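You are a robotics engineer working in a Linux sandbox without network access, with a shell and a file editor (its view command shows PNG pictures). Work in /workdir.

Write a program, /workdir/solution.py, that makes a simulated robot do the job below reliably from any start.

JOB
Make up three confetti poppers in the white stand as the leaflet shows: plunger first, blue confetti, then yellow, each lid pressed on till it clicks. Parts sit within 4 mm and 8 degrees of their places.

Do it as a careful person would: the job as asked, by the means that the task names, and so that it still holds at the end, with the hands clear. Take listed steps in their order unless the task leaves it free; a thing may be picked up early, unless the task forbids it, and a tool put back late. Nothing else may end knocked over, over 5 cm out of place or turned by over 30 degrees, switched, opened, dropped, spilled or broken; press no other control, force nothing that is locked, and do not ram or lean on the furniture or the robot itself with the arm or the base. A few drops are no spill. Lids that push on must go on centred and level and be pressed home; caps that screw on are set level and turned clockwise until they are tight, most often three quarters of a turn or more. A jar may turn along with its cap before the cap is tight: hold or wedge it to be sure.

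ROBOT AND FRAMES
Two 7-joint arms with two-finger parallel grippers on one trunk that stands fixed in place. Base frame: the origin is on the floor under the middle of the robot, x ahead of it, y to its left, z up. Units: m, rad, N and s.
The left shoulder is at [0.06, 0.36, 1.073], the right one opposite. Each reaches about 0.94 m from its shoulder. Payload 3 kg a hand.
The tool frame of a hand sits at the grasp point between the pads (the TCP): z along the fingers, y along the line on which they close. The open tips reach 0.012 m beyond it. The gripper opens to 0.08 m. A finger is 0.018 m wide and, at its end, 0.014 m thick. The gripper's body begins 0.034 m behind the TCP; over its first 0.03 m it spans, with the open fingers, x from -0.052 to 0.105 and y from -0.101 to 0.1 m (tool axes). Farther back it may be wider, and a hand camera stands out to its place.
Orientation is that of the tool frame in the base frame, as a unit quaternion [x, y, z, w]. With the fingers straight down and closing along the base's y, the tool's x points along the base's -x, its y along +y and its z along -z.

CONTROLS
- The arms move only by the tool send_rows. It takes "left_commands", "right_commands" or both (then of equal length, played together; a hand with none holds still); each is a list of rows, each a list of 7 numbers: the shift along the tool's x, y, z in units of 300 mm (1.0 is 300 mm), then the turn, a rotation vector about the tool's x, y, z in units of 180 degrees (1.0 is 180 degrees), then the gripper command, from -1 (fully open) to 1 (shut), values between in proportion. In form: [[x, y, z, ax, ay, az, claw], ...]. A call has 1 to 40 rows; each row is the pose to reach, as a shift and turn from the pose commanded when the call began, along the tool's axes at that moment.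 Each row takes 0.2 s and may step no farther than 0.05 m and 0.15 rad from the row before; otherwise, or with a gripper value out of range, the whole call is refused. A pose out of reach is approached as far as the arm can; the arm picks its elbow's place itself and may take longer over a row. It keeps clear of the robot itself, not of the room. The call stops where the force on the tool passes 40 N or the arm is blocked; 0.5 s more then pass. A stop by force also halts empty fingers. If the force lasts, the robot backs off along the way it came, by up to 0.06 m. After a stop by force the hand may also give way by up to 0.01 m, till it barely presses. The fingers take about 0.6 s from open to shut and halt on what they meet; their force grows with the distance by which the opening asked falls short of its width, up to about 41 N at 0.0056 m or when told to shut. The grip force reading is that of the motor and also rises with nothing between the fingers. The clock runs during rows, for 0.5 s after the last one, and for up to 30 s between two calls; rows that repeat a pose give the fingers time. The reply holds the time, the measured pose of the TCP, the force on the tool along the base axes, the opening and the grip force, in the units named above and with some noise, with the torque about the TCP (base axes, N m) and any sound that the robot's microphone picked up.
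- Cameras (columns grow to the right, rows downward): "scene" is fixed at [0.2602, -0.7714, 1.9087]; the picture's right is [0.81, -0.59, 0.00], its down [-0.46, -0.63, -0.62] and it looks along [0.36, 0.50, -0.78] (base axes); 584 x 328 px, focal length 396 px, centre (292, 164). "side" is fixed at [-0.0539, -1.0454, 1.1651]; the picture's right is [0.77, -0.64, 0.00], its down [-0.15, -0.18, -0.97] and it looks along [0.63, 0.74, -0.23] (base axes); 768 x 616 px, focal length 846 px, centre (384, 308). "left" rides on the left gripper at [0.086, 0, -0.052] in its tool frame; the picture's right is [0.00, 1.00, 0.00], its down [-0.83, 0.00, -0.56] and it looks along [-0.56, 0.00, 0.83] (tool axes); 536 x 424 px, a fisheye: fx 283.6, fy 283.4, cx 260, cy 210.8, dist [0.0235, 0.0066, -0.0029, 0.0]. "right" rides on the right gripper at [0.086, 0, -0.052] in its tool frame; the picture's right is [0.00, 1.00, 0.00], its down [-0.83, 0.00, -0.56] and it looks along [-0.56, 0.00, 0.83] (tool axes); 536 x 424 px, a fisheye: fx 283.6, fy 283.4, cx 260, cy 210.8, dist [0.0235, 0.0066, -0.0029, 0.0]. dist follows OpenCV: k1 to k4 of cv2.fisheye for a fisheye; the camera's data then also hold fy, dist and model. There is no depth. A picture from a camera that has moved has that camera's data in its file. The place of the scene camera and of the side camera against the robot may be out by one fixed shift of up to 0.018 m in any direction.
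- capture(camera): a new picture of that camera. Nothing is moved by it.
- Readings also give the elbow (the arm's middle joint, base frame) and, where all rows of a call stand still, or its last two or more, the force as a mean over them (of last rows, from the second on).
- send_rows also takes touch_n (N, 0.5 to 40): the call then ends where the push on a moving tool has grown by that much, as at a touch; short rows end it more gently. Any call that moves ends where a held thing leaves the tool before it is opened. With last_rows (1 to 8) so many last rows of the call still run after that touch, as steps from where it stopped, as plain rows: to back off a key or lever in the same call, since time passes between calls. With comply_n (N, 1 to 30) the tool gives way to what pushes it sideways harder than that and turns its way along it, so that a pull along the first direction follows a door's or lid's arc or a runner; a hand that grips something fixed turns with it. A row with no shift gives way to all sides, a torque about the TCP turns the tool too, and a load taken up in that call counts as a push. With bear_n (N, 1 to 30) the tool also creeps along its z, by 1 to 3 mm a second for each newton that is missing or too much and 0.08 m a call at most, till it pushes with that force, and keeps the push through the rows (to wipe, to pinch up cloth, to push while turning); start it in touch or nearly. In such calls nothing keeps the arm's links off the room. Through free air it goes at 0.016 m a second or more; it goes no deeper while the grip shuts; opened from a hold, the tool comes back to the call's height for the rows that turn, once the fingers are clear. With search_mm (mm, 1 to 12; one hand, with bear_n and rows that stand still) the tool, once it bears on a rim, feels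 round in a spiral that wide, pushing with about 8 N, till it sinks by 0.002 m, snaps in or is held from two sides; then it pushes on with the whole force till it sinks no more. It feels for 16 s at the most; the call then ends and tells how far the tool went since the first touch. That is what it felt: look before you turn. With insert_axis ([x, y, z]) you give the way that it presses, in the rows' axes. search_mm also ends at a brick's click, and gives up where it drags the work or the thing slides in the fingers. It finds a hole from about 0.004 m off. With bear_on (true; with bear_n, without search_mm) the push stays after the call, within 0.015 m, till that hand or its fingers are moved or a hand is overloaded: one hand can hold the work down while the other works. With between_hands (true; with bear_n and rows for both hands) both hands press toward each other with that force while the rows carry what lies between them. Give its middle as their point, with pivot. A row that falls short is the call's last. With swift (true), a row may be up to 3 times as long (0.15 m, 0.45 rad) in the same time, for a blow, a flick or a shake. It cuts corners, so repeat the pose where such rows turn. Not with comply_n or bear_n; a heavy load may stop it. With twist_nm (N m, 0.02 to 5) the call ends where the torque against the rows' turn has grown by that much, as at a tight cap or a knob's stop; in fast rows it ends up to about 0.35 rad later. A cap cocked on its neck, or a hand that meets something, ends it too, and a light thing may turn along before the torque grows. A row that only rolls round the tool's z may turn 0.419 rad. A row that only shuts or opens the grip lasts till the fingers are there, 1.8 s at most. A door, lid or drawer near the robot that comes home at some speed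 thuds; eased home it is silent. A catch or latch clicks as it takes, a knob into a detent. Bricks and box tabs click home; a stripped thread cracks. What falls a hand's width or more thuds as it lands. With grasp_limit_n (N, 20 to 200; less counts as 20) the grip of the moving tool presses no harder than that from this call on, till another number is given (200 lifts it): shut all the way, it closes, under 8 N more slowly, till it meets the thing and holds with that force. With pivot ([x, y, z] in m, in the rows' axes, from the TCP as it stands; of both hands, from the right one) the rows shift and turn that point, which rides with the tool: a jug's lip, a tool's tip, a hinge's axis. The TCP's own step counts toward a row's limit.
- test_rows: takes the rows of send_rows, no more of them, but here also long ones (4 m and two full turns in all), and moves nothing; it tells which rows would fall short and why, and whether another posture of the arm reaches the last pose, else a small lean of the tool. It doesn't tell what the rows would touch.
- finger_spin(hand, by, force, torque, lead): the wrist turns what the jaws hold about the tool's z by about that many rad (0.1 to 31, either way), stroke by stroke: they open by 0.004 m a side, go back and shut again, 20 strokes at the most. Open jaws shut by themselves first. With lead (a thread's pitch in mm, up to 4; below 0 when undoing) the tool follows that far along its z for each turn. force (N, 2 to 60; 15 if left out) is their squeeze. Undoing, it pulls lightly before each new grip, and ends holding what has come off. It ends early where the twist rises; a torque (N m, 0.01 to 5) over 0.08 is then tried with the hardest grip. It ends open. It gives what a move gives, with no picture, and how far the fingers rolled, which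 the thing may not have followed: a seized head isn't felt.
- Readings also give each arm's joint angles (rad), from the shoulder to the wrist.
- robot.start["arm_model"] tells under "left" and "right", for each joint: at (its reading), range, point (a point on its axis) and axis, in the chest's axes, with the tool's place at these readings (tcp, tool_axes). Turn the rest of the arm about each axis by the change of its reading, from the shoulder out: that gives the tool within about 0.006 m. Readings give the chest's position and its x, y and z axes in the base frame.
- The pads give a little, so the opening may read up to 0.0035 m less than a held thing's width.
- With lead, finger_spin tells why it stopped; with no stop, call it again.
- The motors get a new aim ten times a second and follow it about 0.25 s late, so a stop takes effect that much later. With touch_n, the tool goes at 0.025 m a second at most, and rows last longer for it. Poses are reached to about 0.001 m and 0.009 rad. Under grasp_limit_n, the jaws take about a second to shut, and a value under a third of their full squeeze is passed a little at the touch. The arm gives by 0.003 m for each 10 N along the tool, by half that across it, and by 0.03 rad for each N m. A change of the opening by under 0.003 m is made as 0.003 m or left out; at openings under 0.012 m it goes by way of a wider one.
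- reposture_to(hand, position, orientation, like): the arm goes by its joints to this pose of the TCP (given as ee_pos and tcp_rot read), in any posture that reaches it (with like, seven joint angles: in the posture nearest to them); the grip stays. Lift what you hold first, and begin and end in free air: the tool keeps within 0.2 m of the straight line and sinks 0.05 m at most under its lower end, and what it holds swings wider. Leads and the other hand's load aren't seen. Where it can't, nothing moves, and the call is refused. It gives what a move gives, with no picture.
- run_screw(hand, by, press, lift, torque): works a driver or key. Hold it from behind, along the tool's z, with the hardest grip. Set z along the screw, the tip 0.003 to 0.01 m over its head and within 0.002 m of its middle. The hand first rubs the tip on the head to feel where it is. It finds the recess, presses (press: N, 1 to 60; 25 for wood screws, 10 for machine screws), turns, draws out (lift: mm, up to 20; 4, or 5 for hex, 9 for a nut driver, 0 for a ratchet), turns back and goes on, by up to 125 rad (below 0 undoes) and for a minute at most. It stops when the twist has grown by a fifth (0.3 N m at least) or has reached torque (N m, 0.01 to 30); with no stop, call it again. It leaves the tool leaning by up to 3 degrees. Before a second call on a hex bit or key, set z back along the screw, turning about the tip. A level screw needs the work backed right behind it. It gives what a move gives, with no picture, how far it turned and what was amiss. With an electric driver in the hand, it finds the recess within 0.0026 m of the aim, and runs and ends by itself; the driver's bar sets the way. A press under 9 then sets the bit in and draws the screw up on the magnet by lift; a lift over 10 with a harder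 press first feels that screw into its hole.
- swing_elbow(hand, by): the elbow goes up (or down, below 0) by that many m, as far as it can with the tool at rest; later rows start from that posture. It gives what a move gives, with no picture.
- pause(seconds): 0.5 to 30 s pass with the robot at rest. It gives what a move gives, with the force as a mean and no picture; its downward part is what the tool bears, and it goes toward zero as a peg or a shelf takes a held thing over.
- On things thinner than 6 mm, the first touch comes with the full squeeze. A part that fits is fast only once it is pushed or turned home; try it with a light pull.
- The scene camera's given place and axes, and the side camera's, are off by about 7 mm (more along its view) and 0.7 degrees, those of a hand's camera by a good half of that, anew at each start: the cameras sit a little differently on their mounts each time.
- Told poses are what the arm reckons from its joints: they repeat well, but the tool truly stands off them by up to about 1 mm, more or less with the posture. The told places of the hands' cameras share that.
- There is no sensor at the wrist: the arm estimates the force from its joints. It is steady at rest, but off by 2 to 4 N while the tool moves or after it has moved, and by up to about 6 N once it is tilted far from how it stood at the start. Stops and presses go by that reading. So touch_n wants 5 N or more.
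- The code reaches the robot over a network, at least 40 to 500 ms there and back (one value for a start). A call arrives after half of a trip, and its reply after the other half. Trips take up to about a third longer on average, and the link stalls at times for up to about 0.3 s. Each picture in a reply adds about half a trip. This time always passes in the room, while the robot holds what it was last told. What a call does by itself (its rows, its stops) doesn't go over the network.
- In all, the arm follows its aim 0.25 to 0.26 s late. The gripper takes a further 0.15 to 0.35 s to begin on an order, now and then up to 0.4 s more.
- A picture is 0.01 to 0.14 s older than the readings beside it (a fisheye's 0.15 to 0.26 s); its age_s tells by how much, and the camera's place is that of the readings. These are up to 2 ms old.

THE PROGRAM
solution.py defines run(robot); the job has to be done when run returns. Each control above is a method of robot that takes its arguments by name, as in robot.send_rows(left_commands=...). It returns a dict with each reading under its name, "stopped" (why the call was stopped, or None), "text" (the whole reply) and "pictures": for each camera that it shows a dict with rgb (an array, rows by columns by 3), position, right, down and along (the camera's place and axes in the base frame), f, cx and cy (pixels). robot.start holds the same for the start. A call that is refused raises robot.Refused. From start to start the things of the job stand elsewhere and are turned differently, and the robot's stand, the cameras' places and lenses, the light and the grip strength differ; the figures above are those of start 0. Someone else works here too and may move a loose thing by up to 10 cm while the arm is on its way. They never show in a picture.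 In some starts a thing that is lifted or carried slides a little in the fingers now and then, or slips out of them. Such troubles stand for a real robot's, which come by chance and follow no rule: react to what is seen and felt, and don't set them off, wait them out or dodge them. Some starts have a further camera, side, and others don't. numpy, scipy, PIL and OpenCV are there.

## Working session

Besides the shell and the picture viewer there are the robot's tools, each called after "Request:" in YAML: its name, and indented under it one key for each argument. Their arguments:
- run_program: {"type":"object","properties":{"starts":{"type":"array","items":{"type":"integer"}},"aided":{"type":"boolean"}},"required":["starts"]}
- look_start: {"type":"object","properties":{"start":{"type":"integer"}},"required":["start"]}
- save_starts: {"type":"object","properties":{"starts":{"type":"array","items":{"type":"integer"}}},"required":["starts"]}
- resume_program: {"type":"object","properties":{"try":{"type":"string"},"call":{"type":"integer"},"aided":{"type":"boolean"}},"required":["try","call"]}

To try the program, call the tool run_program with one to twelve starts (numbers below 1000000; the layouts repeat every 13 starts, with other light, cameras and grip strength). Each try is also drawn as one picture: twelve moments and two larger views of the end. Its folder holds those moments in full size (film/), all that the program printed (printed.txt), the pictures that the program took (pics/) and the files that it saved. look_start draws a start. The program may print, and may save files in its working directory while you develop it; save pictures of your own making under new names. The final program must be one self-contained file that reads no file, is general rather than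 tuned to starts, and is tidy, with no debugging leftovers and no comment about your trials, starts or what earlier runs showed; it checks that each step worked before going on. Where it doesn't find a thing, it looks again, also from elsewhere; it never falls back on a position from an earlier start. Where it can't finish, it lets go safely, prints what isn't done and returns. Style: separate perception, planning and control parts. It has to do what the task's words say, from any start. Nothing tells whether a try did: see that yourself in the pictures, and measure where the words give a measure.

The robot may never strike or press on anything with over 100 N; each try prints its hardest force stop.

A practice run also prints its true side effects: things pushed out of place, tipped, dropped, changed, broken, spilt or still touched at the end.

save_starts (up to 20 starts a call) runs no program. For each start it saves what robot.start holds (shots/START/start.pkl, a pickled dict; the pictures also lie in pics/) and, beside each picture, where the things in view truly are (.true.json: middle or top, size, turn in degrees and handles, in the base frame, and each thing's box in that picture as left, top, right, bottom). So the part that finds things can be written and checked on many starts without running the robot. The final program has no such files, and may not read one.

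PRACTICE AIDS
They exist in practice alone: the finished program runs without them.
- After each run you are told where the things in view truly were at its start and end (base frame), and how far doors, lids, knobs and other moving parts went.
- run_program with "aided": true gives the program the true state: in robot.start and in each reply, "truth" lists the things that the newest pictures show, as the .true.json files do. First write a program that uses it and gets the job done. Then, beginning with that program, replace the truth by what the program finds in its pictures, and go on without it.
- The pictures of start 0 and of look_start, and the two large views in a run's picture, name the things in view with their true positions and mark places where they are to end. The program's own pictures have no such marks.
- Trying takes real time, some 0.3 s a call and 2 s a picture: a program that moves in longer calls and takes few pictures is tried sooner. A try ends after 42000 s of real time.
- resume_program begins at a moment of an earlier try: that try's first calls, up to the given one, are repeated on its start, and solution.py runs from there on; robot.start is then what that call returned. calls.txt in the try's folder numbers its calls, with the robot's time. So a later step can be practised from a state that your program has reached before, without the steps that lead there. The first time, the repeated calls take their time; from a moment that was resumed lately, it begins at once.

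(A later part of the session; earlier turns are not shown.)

View /workdir/runs/027_start76/film.png

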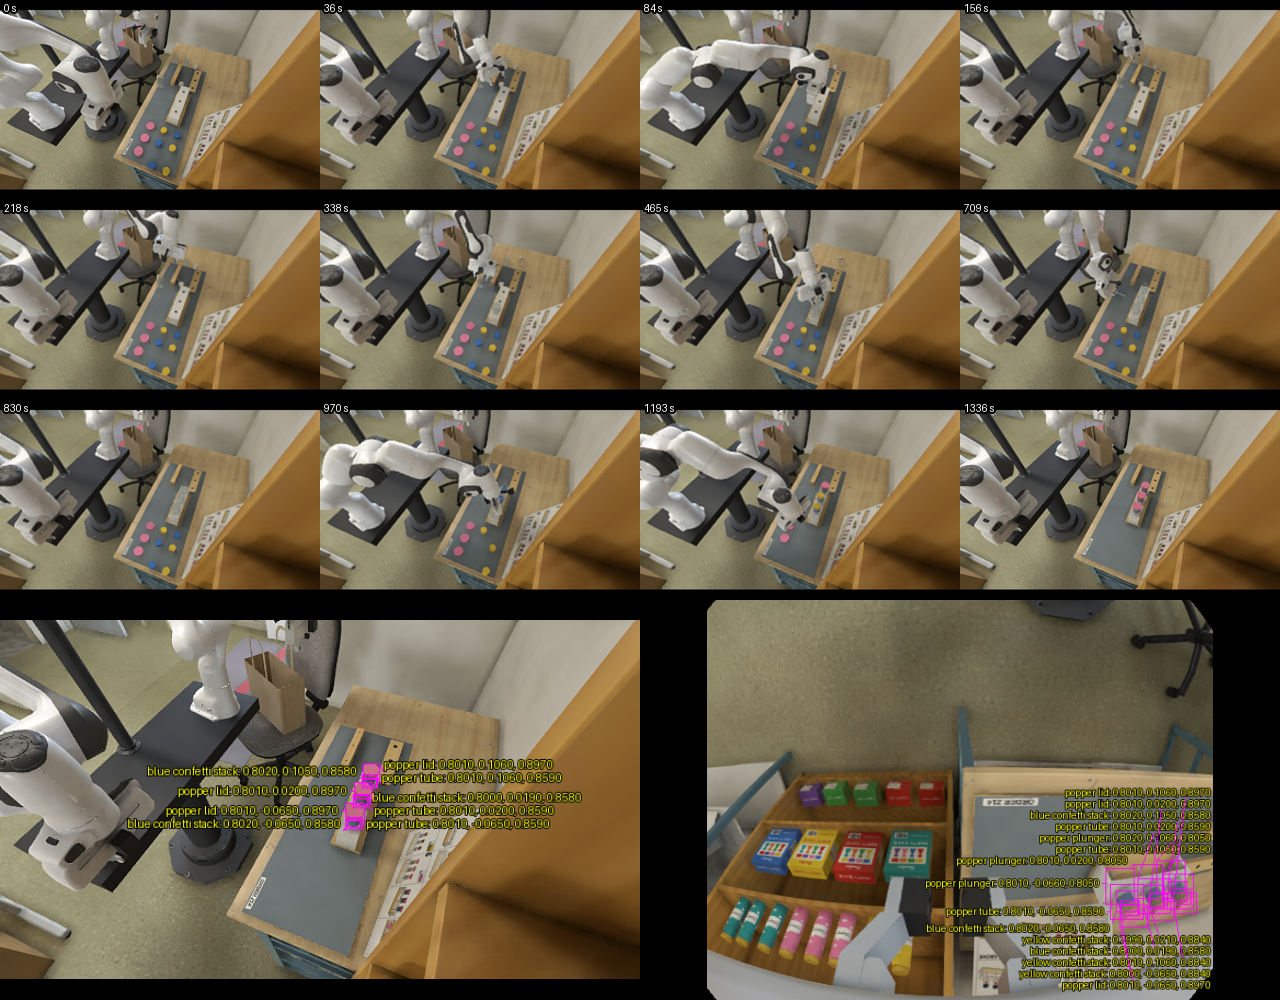

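Request:
run_program:
  starts: [79,80,81,82,83,84,85,86]

```text
start 79: the program ran to its end; ended at 1641 s after 1083 calls; force stops 0; side effects: none; picture: runs/028_start79/film.png
truly, at the start (base frame, m): popper tube middle [0.759, 0.28, 0.79], turned -174.0 degrees; popper plunger middle [0.772, 0.471, 0.752], turned 121.0 degrees; blue confetti stack middle [0.85, -0.18, 0.762], turned -90.0 degrees; yellow confetti stack middle [0.85, -0.265, 0.762], turned -90.0 degrees; popper tube middle [0.626, 0.321, 0.79], turned -163.0 degrees; popper plunger middle [0.669, 0.425, 0.761], turned -79.0 degrees; blue confetti stack middle [0.777, -0.377, 0.762], turned -39.0 degrees; yellow confetti stack middle [0.765, -0.18, 0.762], turned -90.0 degrees; popper tube middle [0.638, 0.066, 0.79], turned -58.0 degrees; popper plunger middle [0.585, 0.217, 0.756], turned 145.0 degrees; blue confetti stack middle [0.765, -0.265, 0.762], turned -90.0 degrees; yellow confetti stack middle [0.85, -0.35, 0.762], turned -90.0 degrees; popper lid middle [0.675, -0.18, 0.755], turned -90.0 degrees; popper lid middle [0.675, -0.265, 0.755], turned -90.0 degrees; popper lid middle [0.593, -0.399, 0.752], turned 51.0 degrees; popper kit board middle [0.75, 0.02, 0.764], turned -90.0 degrees
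truly, at the end (base frame, m): popper tube middle [0.801, 0.02, 0.859], turned 136.0 degrees; popper plunger middle [0.8, 0.106, 0.805], turned 70.0 degrees; blue confetti stack middle [0.8, -0.064, 0.858], turned -127.0 degrees; yellow confetti stack middle [0.801, 0.022, 0.884], turned -11.0 degrees; popper tube middle [0.8, 0.105, 0.859], turned -55.0 degrees; popper plunger middle [0.8, -0.065, 0.805], turned 77.0 degrees; blue confetti stack middle [0.8, 0.105, 0.858], turned -37.0 degrees; yellow confetti stack middle [0.802, 0.106, 0.884], turned -70.0 degrees; popper tube middle [0.8, -0.065, 0.859], turned -88.0 degrees; popper plunger middle [0.801, 0.021, 0.804], turned 102.0 degrees; blue confetti stack middle [0.802, 0.019, 0.858], turned -72.0 degrees; yellow confetti stack middle [0.801, -0.065, 0.884], turned -61.0 degrees; popper lid middle [0.8, -0.065, 0.897], turned -47.0 degrees; popper lid middle [0.801, 0.02, 0.897], turned -138.0 degrees; popper lid middle [0.8, 0.105, 0.897], turned -165.0 degrees
tube for popper 2: it left the fingers; looking again
tube for popper 2: it is no longer where it was seen; looking again
tube for popper 3: the stand is no longer where it was seen; looking again
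tube for popper 3: it left the fingers; looking again
Popper 1 is made up and its lid has clicked.
Popper 2 is made up and its lid has clicked.
Popper 3 is made up and its lid has clicked.

start 80: the program ran to its end; ended at 1324 s after 823 calls; force stops 0; side effects: none; picture: runs/028_start80/film.png
truly, at the start (base frame, m): popper tube middle [0.788, 0.393, 0.79], turned 51.0 degrees; popper plunger middle [0.818, 0.531, 0.752], turned 155.0 degrees; blue confetti stack middle [0.812, -0.409, 0.762], turned 31.0 degrees; yellow confetti stack middle [0.85, -0.265, 0.762], turned -90.0 degrees; popper tube middle [0.628, 0.466, 0.781], turned 44.0 degrees; popper plunger middle [0.628, 0.319, 0.761], turned -158.0 degrees; blue confetti stack middle [0.726, -0.417, 0.76], turned -134.0 degrees; yellow confetti stack middle [0.765, -0.18, 0.762], turned -90.0 degrees; popper tube middle [0.624, 0.224, 0.79], turned 122.0 degrees; popper plunger middle [0.781, 0.239, 0.769], turned -76.0 degrees; blue confetti stack middle [0.765, -0.265, 0.762], turned -90.0 degrees; yellow confetti stack middle [0.886, -0.417, 0.76], turned -104.0 degrees; popper lid middle [0.675, -0.18, 0.755], turned -90.0 degrees; popper lid middle [0.675, -0.265, 0.755], turned -90.0 degrees; popper lid middle [0.642, -0.391, 0.755], turned 15.0 degrees; popper kit board middle [0.75, 0.02, 0.764], turned -90.0 degrees
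truly, at the end (base frame, m): popper tube middle [0.801, 0.106, 0.859], turned -30.0 degrees; popper plunger middle [0.799, 0.02, 0.805], turned 66.0 degrees; blue confetti stack middle [0.801, -0.064, 0.858], turned 52.0 degrees; yellow confetti stack middle [0.799, 0.02, 0.884], turned -55.0 degrees; popper tube middle [0.8, -0.065, 0.859], turned 45.0 degrees; popper plunger middle [0.799, -0.066, 0.805], turned 81.0 degrees; blue confetti stack middle [0.802, 0.107, 0.858], turned -54.0 degrees; yellow confetti stack middle [0.802, 0.106, 0.884], turned -70.0 degrees; popper tube middle [0.799, 0.021, 0.859], turned 62.0 degrees; popper plunger middle [0.8, 0.105, 0.805], turned 50.0 degrees; blue confetti stack middle [0.8, 0.022, 0.858], turned -68.0 degrees; yellow confetti stack middle [0.802, -0.066, 0.884], turned -43.0 degrees; popper lid middle [0.8, -0.065, 0.897], turned -46.0 degrees; popper lid middle [0.799, 0.021, 0.897], turned -54.0 degrees; popper lid middle [0.801, 0.106, 0.897], turned 115.0 degrees
lid for popper 2: it is no longer where it was seen; looking again
Popper 1 is made up and its lid has clicked.
Popper 2 is made up and its lid has clicked.
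Popper 3 is made up and its lid has clicked.

start 81: the program ran to its end; ended at 1119 s after 815 calls; force stops 0; side effects: none; picture: runs/028_start81/film.png
truly, at the start (base frame, m): popper tube middle [0.844, 0.531, 0.763], turned -8.0 degrees; popper plunger middle [0.674, 0.423, 0.761], turned -53.0 degrees; blue confetti stack middle [0.85, -0.18, 0.762], turned -90.0 degrees; yellow confetti stack middle [0.85, -0.265, 0.762], turned -90.0 degrees; popper tube middle [0.643, 0.321, 0.79], turned 137.0 degrees; popper plunger middle [0.732, 0.311, 0.761], turned 24.0 degrees; blue confetti stack middle [0.75, -0.406, 0.762], turned -57.0 degrees; yellow confetti stack middle [0.765, -0.18, 0.762], turned -90.0 degrees; popper tube middle [0.693, -0.06, 0.79], turned -153.0 degrees; popper plunger middle [0.648, 0.225, 0.761], turned 10.0 degrees; blue confetti stack middle [0.765, -0.265, 0.762], turned -90.0 degrees; yellow confetti stack middle [0.85, -0.35, 0.762], turned -90.0 degrees; popper lid middle [0.675, -0.18, 0.755], turned -90.0 degrees; popper lid middle [0.675, -0.265, 0.755], turned -90.0 degrees; popper lid middle [0.643, -0.385, 0.755], turned -119.0 degrees
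truly, at the end (base frame, m): popper tube middle [0.801, 0.105, 0.859], turned -113.0 degrees; popper plunger middle [0.8, 0.021, 0.805], turned 26.0 degrees; blue confetti stack middle [0.802, -0.067, 0.858], turned -128.0 degrees; yellow confetti stack middle [0.801, 0.019, 0.884], turned -7.0 degrees; popper tube middle [0.801, 0.02, 0.859], turned 78.0 degrees; popper plunger middle [0.801, 0.105, 0.805], turned 84.0 degrees; blue confetti stack middle [0.803, 0.105, 0.858], turned 35.0 degrees; yellow confetti stack middle [0.803, 0.105, 0.884], turned -68.0 degrees; popper tube middle [0.801, -0.066, 0.859], turned -152.0 degrees; popper plunger middle [0.8, -0.066, 0.805], turned 72.0 degrees; blue confetti stack middle [0.801, 0.019, 0.858], turned -68.0 degrees; yellow confetti stack middle [0.8, -0.066, 0.884], turned -58.0 degrees; popper lid middle [0.801, -0.066, 0.897], turned -46.0 degrees; popper lid middle [0.801, 0.02, 0.897], turned -136.0 degrees; popper lid middle [0.801, 0.105, 0.897], turned -138.0 degrees
Popper 1 is made up and its lid has clicked.
Popper 2 is made up and its lid has clicked.
Popper 3 is made up and its lid has clicked.

start 82: the program ran to its end; ended at 1463 s after 1008 calls; force stops 0; side effects: none; picture: runs/028_start82/film.png
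truly, at the start (base frame, m): popper tube middle [0.756, 0.287, 0.772], turned -82.0 degrees; popper plunger middle [0.698, 0.422, 0.761], turned -101.0 degrees; blue confetti stack middle [0.85, -0.18, 0.762], turned -90.0 degrees; yellow confetti stack middle [0.85, -0.265, 0.762], turned -90.0 degrees; popper tube middle [0.77, 0.419, 0.79], turned 97.0 degrees; popper plunger middle [0.622, 0.366, 0.761], turned 130.0 degrees; blue confetti stack middle [0.74, -0.376, 0.762], turned -7.0 degrees; yellow confetti stack middle [0.765, -0.18, 0.762], turned -90.0 degrees; popper tube middle [0.619, 0.076, 0.79], turned 34.0 degrees; popper plunger middle [0.606, 0.281, 0.756], turned -100.0 degrees; blue confetti stack middle [0.765, -0.265, 0.762], turned -90.0 degrees; yellow confetti stack middle [0.877, -0.385, 0.762], turned 9.0 degrees; popper lid middle [0.675, -0.18, 0.755], turned -90.0 degrees; popper lid middle [0.811, -0.377, 0.755], turned 5.0 degrees; popper lid middle [0.675, -0.35, 0.755], turned -90.0 degrees; popper kit board middle [0.75, 0.02, 0.764], turned -90.0 degrees
truly, at the end (base frame, m): popper tube middle [0.801, 0.106, 0.859], turned -106.0 degrees; popper plunger middle [0.8, 0.021, 0.805], turned 69.0 degrees; blue confetti stack middle [0.8, -0.063, 0.858], turned -130.0 degrees; yellow confetti stack middle [0.8, 0.019, 0.884], turned -50.0 degrees; popper tube middle [0.8, 0.02, 0.859], turned 77.0 degrees; popper plunger middle [0.801, 0.106, 0.804], turned 108.0 degrees; blue confetti stack middle [0.799, 0.019, 0.858], turned 42.0 degrees; yellow confetti stack middle [0.803, 0.106, 0.884], turned -63.0 degrees; popper tube middle [0.801, -0.064, 0.859], turned -6.0 degrees; popper plunger middle [0.802, -0.065, 0.805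], turned 77.0 degrees; blue confetti stack middle [0.801, 0.105, 0.858], turned -95.0 degrees; yellow confetti stack middle [0.801, -0.064, 0.884], turned 40.0 degrees; popper lid middle [0.8, 0.02, 0.897], turned -46.0 degrees; popper lid middle [0.801, -0.064, 0.897], turned 37.0 degrees; popper lid middle [0.801, 0.106, 0.897], turned -15.0 degrees
tube for popper 3: it left the fingers; looking again
tube for popper 3: it left the fingers; looking again
plunger for popper 2: it left the fingers; looking again
Popper 1 is made up and its lid has clicked.
Popper 2 is made up and its lid has clicked.
Popper 3 is made up and its lid has clicked.

start 83: the program ran to its end; ended at 1392 s after 908 calls; force stops 0; side effects: none; picture: runs/028_start83/film.png
truly, at the start (base frame, m): popper tube middle [0.765, 0.546, 0.763], turned 172.0 degrees; popper plunger middle [0.627, 0.405, 0.761], turned 111.0 degrees; blue confetti stack middle [0.85, -0.18, 0.762], turned -90.0 degrees; yellow confetti stack middle [0.85, -0.265, 0.762], turned -90.0 degrees; popper tube middle [0.845, 0.305, 0.793], turned -90.0 degrees; popper plunger middle [0.72, 0.371, 0.761], turned 169.0 degrees; blue confetti stack middle [0.785, -0.4, 0.762], turned 106.0 degrees; yellow confetti stack middle [0.765, -0.18, 0.762], turned -90.0 degrees; popper tube middle [0.641, 0.147, 0.79], turned 160.0 degrees; popper plunger middle [0.767, 0.265, 0.761], turned -37.0 degrees; blue confetti stack middle [0.765, -0.265, 0.762], turned -90.0 degrees; yellow confetti stack middle [0.606, -0.382, 0.762], turned -91.0 degrees; popper lid middle [0.675, -0.18, 0.755], turned -90.0 degrees; popper lid middle [0.675, -0.265, 0.755], turned -90.0 degrees; popper lid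 middle [0.675, -0.35, 0.755], turned -90.0 degrees; popper kit board middle [0.75, 0.02, 0.764], turned -90.0 degrees
truly, at the end (base frame, m): popper tube middle [0.8, 0.02, 0.859], turned 98.0 degrees; popper plunger middle [0.801, 0.02, 0.805], turned 65.0 degrees; blue confetti stack middle [0.801, -0.065, 0.858], turned -129.0 degrees; yellow confetti stack middle [0.801, -0.064, 0.884], turned -60.0 degrees; popper tube middle [0.801, -0.065, 0.859], turned -90.0 degrees; popper plunger middle [0.801, 0.105, 0.805], turned 32.0 degrees; blue confetti stack middle [0.802, 0.107, 0.858], turned 129.0 degrees; yellow confetti stack middle [0.8, 0.021, 0.884], turned -69.0 degrees; popper tube middle [0.801, 0.106, 0.859], turned 75.0 degrees; popper plunger middle [0.801, -0.065, 0.804], turned -169.0 degrees; blue confetti stack middle [0.8, 0.021, 0.858], turned -69.0 degrees; yellow confetti stack middle [0.801, 0.108, 0.884], turned -80.0 degrees; popper lid middle [0.801, -0.065, 0.897], turned -49.0 degrees; popper lid middle [0.8, 0.02, 0.897], turned -137.0 degrees; popper lid middle [0.801, 0.106, 0.897], turned -132.0 degrees
tube for popper 1: it left the fingers; looking again
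Popper 1 is made up and its lid has clicked.
Popper 2 is made up and its lid has clicked.
Popper 3 is made up and its lid has clicked.

start 84: the program ran to its end; ended at 1369 s after 986 calls; force stops 0; side effects: none; picture: runs/028_start84/film.png
truly, at the start (base frame, m): popper tube middle [0.794, 0.46, 0.79], turned 46.0 degrees; popper plunger middle [0.673, 0.552, 0.752], turned 59.0 degrees; blue confetti stack middle [0.605, -0.335, 0.762], turned 134.0 degrees; yellow confetti stack middle [0.908, -0.359, 0.762], turned 135.0 degrees; popper tube middle [0.626, 0.435, 0.79], turned 128.0 degrees; popper plunger middle [0.72, 0.335, 0.761], turned 16.0 degrees; blue confetti stack middle [0.737, -0.357, 0.762], turned -167.0 degrees; yellow confetti stack middle [0.765, -0.13, 0.762], turned -90.0 degrees; popper tube middle [0.702, 0.188, 0.79], turned 144.0 degrees; popper plunger middle [0.602, 0.277, 0.757], turned 127.0 degrees; blue confetti stack middle [0.765, -0.215, 0.762], turned -90.0 degrees; yellow confetti stack middle [0.821, -0.32, 0.762], turned 6.0 degrees; popper lid middle [0.675, -0.13, 0.755], turned -90.0 degrees; popper lid middle [0.675, -0.215, 0.755], turned -90.0 degrees; popper lid middle [0.675, -0.3, 0.755], turned -90.0 degrees; popper kit board middle [0.75, 0.07, 0.764], turned -90.0 degrees
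truly, at the end (base frame, m): popper tube middle [0.801, 0.07, 0.859], turned -14.0 degrees; popper plunger middle [0.801, -0.014, 0.804], turned 48.0 degrees; blue confetti stack middle [0.801, 0.157, 0.858], turned 143.0 degrees; yellow confetti stack middle [0.8, -0.015, 0.884], turned 175.0 degrees; popper tube middle [0.801, -0.014, 0.859], turned 127.0 degrees; popper plunger middle [0.802, 0.155, 0.805], turned 80.0 degrees; blue confetti stack middle [0.803, 0.071, 0.858], turned -119.0 degrees; yellow confetti stack middle [0.801, 0.072, 0.884], turned -68.0 degrees; popper tube middle [0.801, 0.155, 0.859], turned -145.0 degrees; popper plunger middle [0.801, 0.069, 0.805], turned 139.0 degrees; blue confetti stack middle [0.8, -0.014, 0.858], turned -80.0 degrees; yellow confetti stack middle [0.8, 0.156, 0.884], turned 88.0 degrees; popper lid middle [0.801, 0.155, 0.897], turned 9.0 degrees; popper lid middle [0.801, 0.07, 0.897], turned -11.0 degrees; popper lid middle [0.801, -0.014, 0.897], turned -12.0 degrees
tube for popper 2: it is no longer where it was seen; looking again
tube for popper 3: it left the fingers; looking again
lid for popper 2: it left the fingers; looking again
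Popper 1 is made up and its lid has clicked.
Popper 2 is made up and its lid has clicked.
Popper 3 is made up and its lid has clicked.

start 85: the program ran to its end; ended at 1211 s after 911 calls; force stops 0; side effects: none; picture: runs/028_start85/film.png
truly, at the start (base frame, m): popper tube middle [0.849, 0.508, 0.781], turned -77.0 degrees; popper plunger middle [0.809, 0.393, 0.768], turned -23.0 degrees; blue confetti stack middle [0.85, -0.13, 0.762], turned -90.0 degrees; yellow confetti stack middle [0.908, -0.357, 0.762], turned -171.0 degrees; popper tube middle [0.783, 0.469, 0.79], turned -2.0 degrees; popper plunger middle [0.663, 0.345, 0.779], turned 66.0 degrees; blue confetti stack middle [0.765, -0.3, 0.762], turned -90.0 degrees; yellow confetti stack middle [0.798, -0.357, 0.762], turned -27.0 degrees; popper tube middle [0.764, 0.254, 0.79], turned -175.0 degrees; popper plunger middle [0.663, 0.283, 0.779], turned 84.0 degrees; blue confetti stack middle [0.765, -0.215, 0.762], turned -90.0 degrees; yellow confetti stack middle [0.85, -0.3, 0.762], turned -90.0 degrees; popper lid middle [0.675, -0.13, 0.755], turned -90.0 degrees; popper lid middle [0.675, -0.215, 0.755], turned -90.0 degrees; popper lid middle [0.662, -0.332, 0.755], turned -26.0 degrees; popper kit board middle [0.75, 0.07, 0.764], turned -90.0 degrees
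truly, at the end (base frame, m): popper tube middle [0.801, 0.155, 0.859], turned -178.0 degrees; popper plunger middle [0.801, 0.155, 0.805], turned 49.0 degrees; blue confetti stack middle [0.802, -0.016, 0.858], turned -131.0 degrees; yellow confetti stack middle [0.8, -0.015, 0.884], turned -129.0 degrees; popper tube middle [0.801, -0.015, 0.859], turned -52.0 degrees; popper plunger middle [0.801, 0.069, 0.805], turned 118.0 degrees; blue confetti stack middle [0.803, 0.071, 0.858], turned -7.0 degrees; yellow confetti stack middle [0.8, 0.156, 0.884], turned -18.0 degrees; popper tube middle [0.801, 0.07, 0.859], turned -165.0 degrees; popper plunger middle [0.802, -0.016, 0.805], turned 82.0 degrees; blue confetti stack middle [0.8, 0.156, 0.858], turned -6.0 degrees; yellow confetti stack middle [0.802, 0.071, 0.884], turned -30.0 degrees; popper lid middle [0.801, 0.155, 0.897], turned 7.0 degrees; popper lid middle [0.801, -0.015, 0.897], turned -77.0 degrees; popper lid middle [0.801, 0.07, 0.897], turned -45.0 degrees
plunger for popper 2: it doesn't go in; looking again
Popper 1 is made up and its lid has clicked.
Popper 2 is made up and its lid has clicked.
Popper 3 is made up and its lid has clicked.

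start 86: the program ran to its end; ended at 1351 s after 908 calls; force stops 0; side effects: none; picture: runs/028_start86/film.png
truly, at the start (base frame, m): popper tube middle [0.76, 0.489, 0.79], turned -62.0 degrees; popper plunger middle [0.608, 0.602, 0.752], turned 166.0 degrees; blue confetti stack middle [0.85, -0.08, 0.762], turned -90.0 degrees; yellow confetti stack middle [0.85, -0.165, 0.762], turned -90.0 degrees; popper tube middle [0.866, 0.622, 0.763], turned 0.0 degrees; popper plunger middle [0.656, 0.444, 0.761], turned -175.0 degrees; blue confetti stack middle [0.765, -0.25, 0.762], turned -90.0 degrees; yellow confetti stack middle [0.765, -0.08, 0.762], turned -90.0 degrees; popper tube middle [0.625, 0.096, 0.79], turned 66.0 degrees; popper plunger middle [0.802, 0.342, 0.761], turned -16.0 degrees; blue confetti stack middle [0.765, -0.165, 0.762], turned -90.0 degrees; yellow confetti stack middle [0.837, -0.309, 0.762], turned 117.0 degrees; popper lid middle [0.675, -0.08, 0.755], turned -90.0 degrees; popper lid middle [0.675, -0.165, 0.755], turned -90.0 degrees; popper lid middle [0.696, -0.292, 0.755], turned -13.0 degrees; popper kit board middle [0.75, 0.12, 0.764], turned -90.0 degrees
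truly, at the end (base frame, m): popper tube middle [0.801, 0.121, 0.859], turned -133.0 degrees; popper plunger middle [0.801, 0.036, 0.805], turned 108.0 degrees; blue confetti stack middle [0.802, 0.037, 0.858], turned -113.0 degrees; yellow confetti stack middle [0.802, 0.034, 0.884], turned -72.0 degrees; popper tube middle [0.801, 0.205, 0.859], turned -129.0 degrees; popper plunger middle [0.801, 0.121, 0.804], turned 103.0 degrees; blue confetti stack middle [0.802, 0.121, 0.858], turned -40.0 degrees; yellow confetti stack middle [0.8, 0.205, 0.884], turned -167.0 degrees; popper tube middle [0.802, 0.036, 0.859], turned 68.0 degrees; popper plunger middle [0.801, 0.206, 0.805], turned 61.0 degrees; blue confetti stack middle [0.799, 0.206, 0.858], turned -111.0 degrees; yellow confetti stack middle [0.802, 0.122, 0.884], turned 147.0 degrees; popper lid middle [0.801, 0.205, 0.897], turned 5.0 degrees; popper lid middle [0.802, 0.036, 0.897], turned -76.0 degrees; popper lid middle [0.801, 0.121, 0.897], turned 56.0 degrees
lid for popper 2: it is no longer where it was seen; looking again
Popper 1 is made up and its lid has clicked.
Popper 2 is made up and its lid has clicked.
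Popper 3 is made up and its lid has clicked.
```

```bash
cd /workdir; cmp solution.py v/final_c.py && cmp solution.py runs/028_start86/solution.py && echo same; grep -n -i "open(\|pickle\|truth\|debug\|TODO\|trial\|start [0-9]\|imwrite\|imread" solution.py; python3 -m pyflakes solution.py 2>/dev/null; grep -n "#" solution.py | grep -v -- "-----" | cut -c1-150; cat runs/02[78]_*/printed.txt | grep -v "made up" | sed 's/.*: //' | sort | uniq -c; grep -l "left the fingers" runs/02[78]_*/printed.txt | wc -l; cat runs/02[78]_*/printed.txt | grep -c "made up"
```

```text
same
230:# The tilts at which the parts rest on level ground.
236:# Room that the arms keep out of, in the frame of the board.
237:KEEP_OUT = [box((0.0, 0.15), (-0.425, 0.17), (0.0, 0.32)).moved(Pose([0.186, 0.0, -0.009], turn(0.47, 1))),  # leaflet
238:            box((0.174, 0.60), (-1.30, -0.468), (-0.75, 1.10)),  # shelves
239:            box((-0.75, -0.22), (0.70, 1.30), (-0.75, 0.33))]  # chair
269:HAND_FITTINGS = [box((0.075, 0.116), (-0.018, 0.018), (-0.085, -0.044)),  # camera
270:                 box((0.030, 0.080), (-0.008, 0.008), (-0.100, -0.068)),  # its stalk
271:                 box((-0.030, 0.030), (-0.090, 0.090), (-0.155, -0.110))]  # cable and grip
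520:WORK_PLACE = (0.75, 0.0, 0.75)  # the middle of the search for the board
746:# For each shape: how it is guessed from a seed, the seeds' size, how high they may lie, the height on its axis
747:# where its colour shows, and the least support that counts.
910:    if body.shape is PLUNGER:  # its disc is faint in the tube, but its stem hangs in plain sight under the stand
912:    if body.shape in (BLUE, YELLOW):  # a stack has play in its tube
934:# Heights of a part's middle over that of its tube: where it ends, and where the hand lets go of it.
939:# Where in the tube's frame a part first has to find its way in.
950:        self.setbacks = []  # tool poses at which a step has failed
1170:# Ways to come down on a part: the cant of the pads in degrees, the gap at each finger, and a cost.
1551:# Camera places over the board (x, y, height) with the hand's azimuth and pitch in degrees.
1558:# Azimuths and pitches of the left hand for close views; those of the right hand are their mirror images.
1562:# The least edge support by which a thing counts as being where it is looked for.
      2 it can't be made out between the fingers; looking again
      2 it doesn't go in; looking again
      7 it is no longer where it was seen; looking again
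     10 it left the fingers; looking again
      1 the stand is no longer where it was seen; looking again
5
48
```

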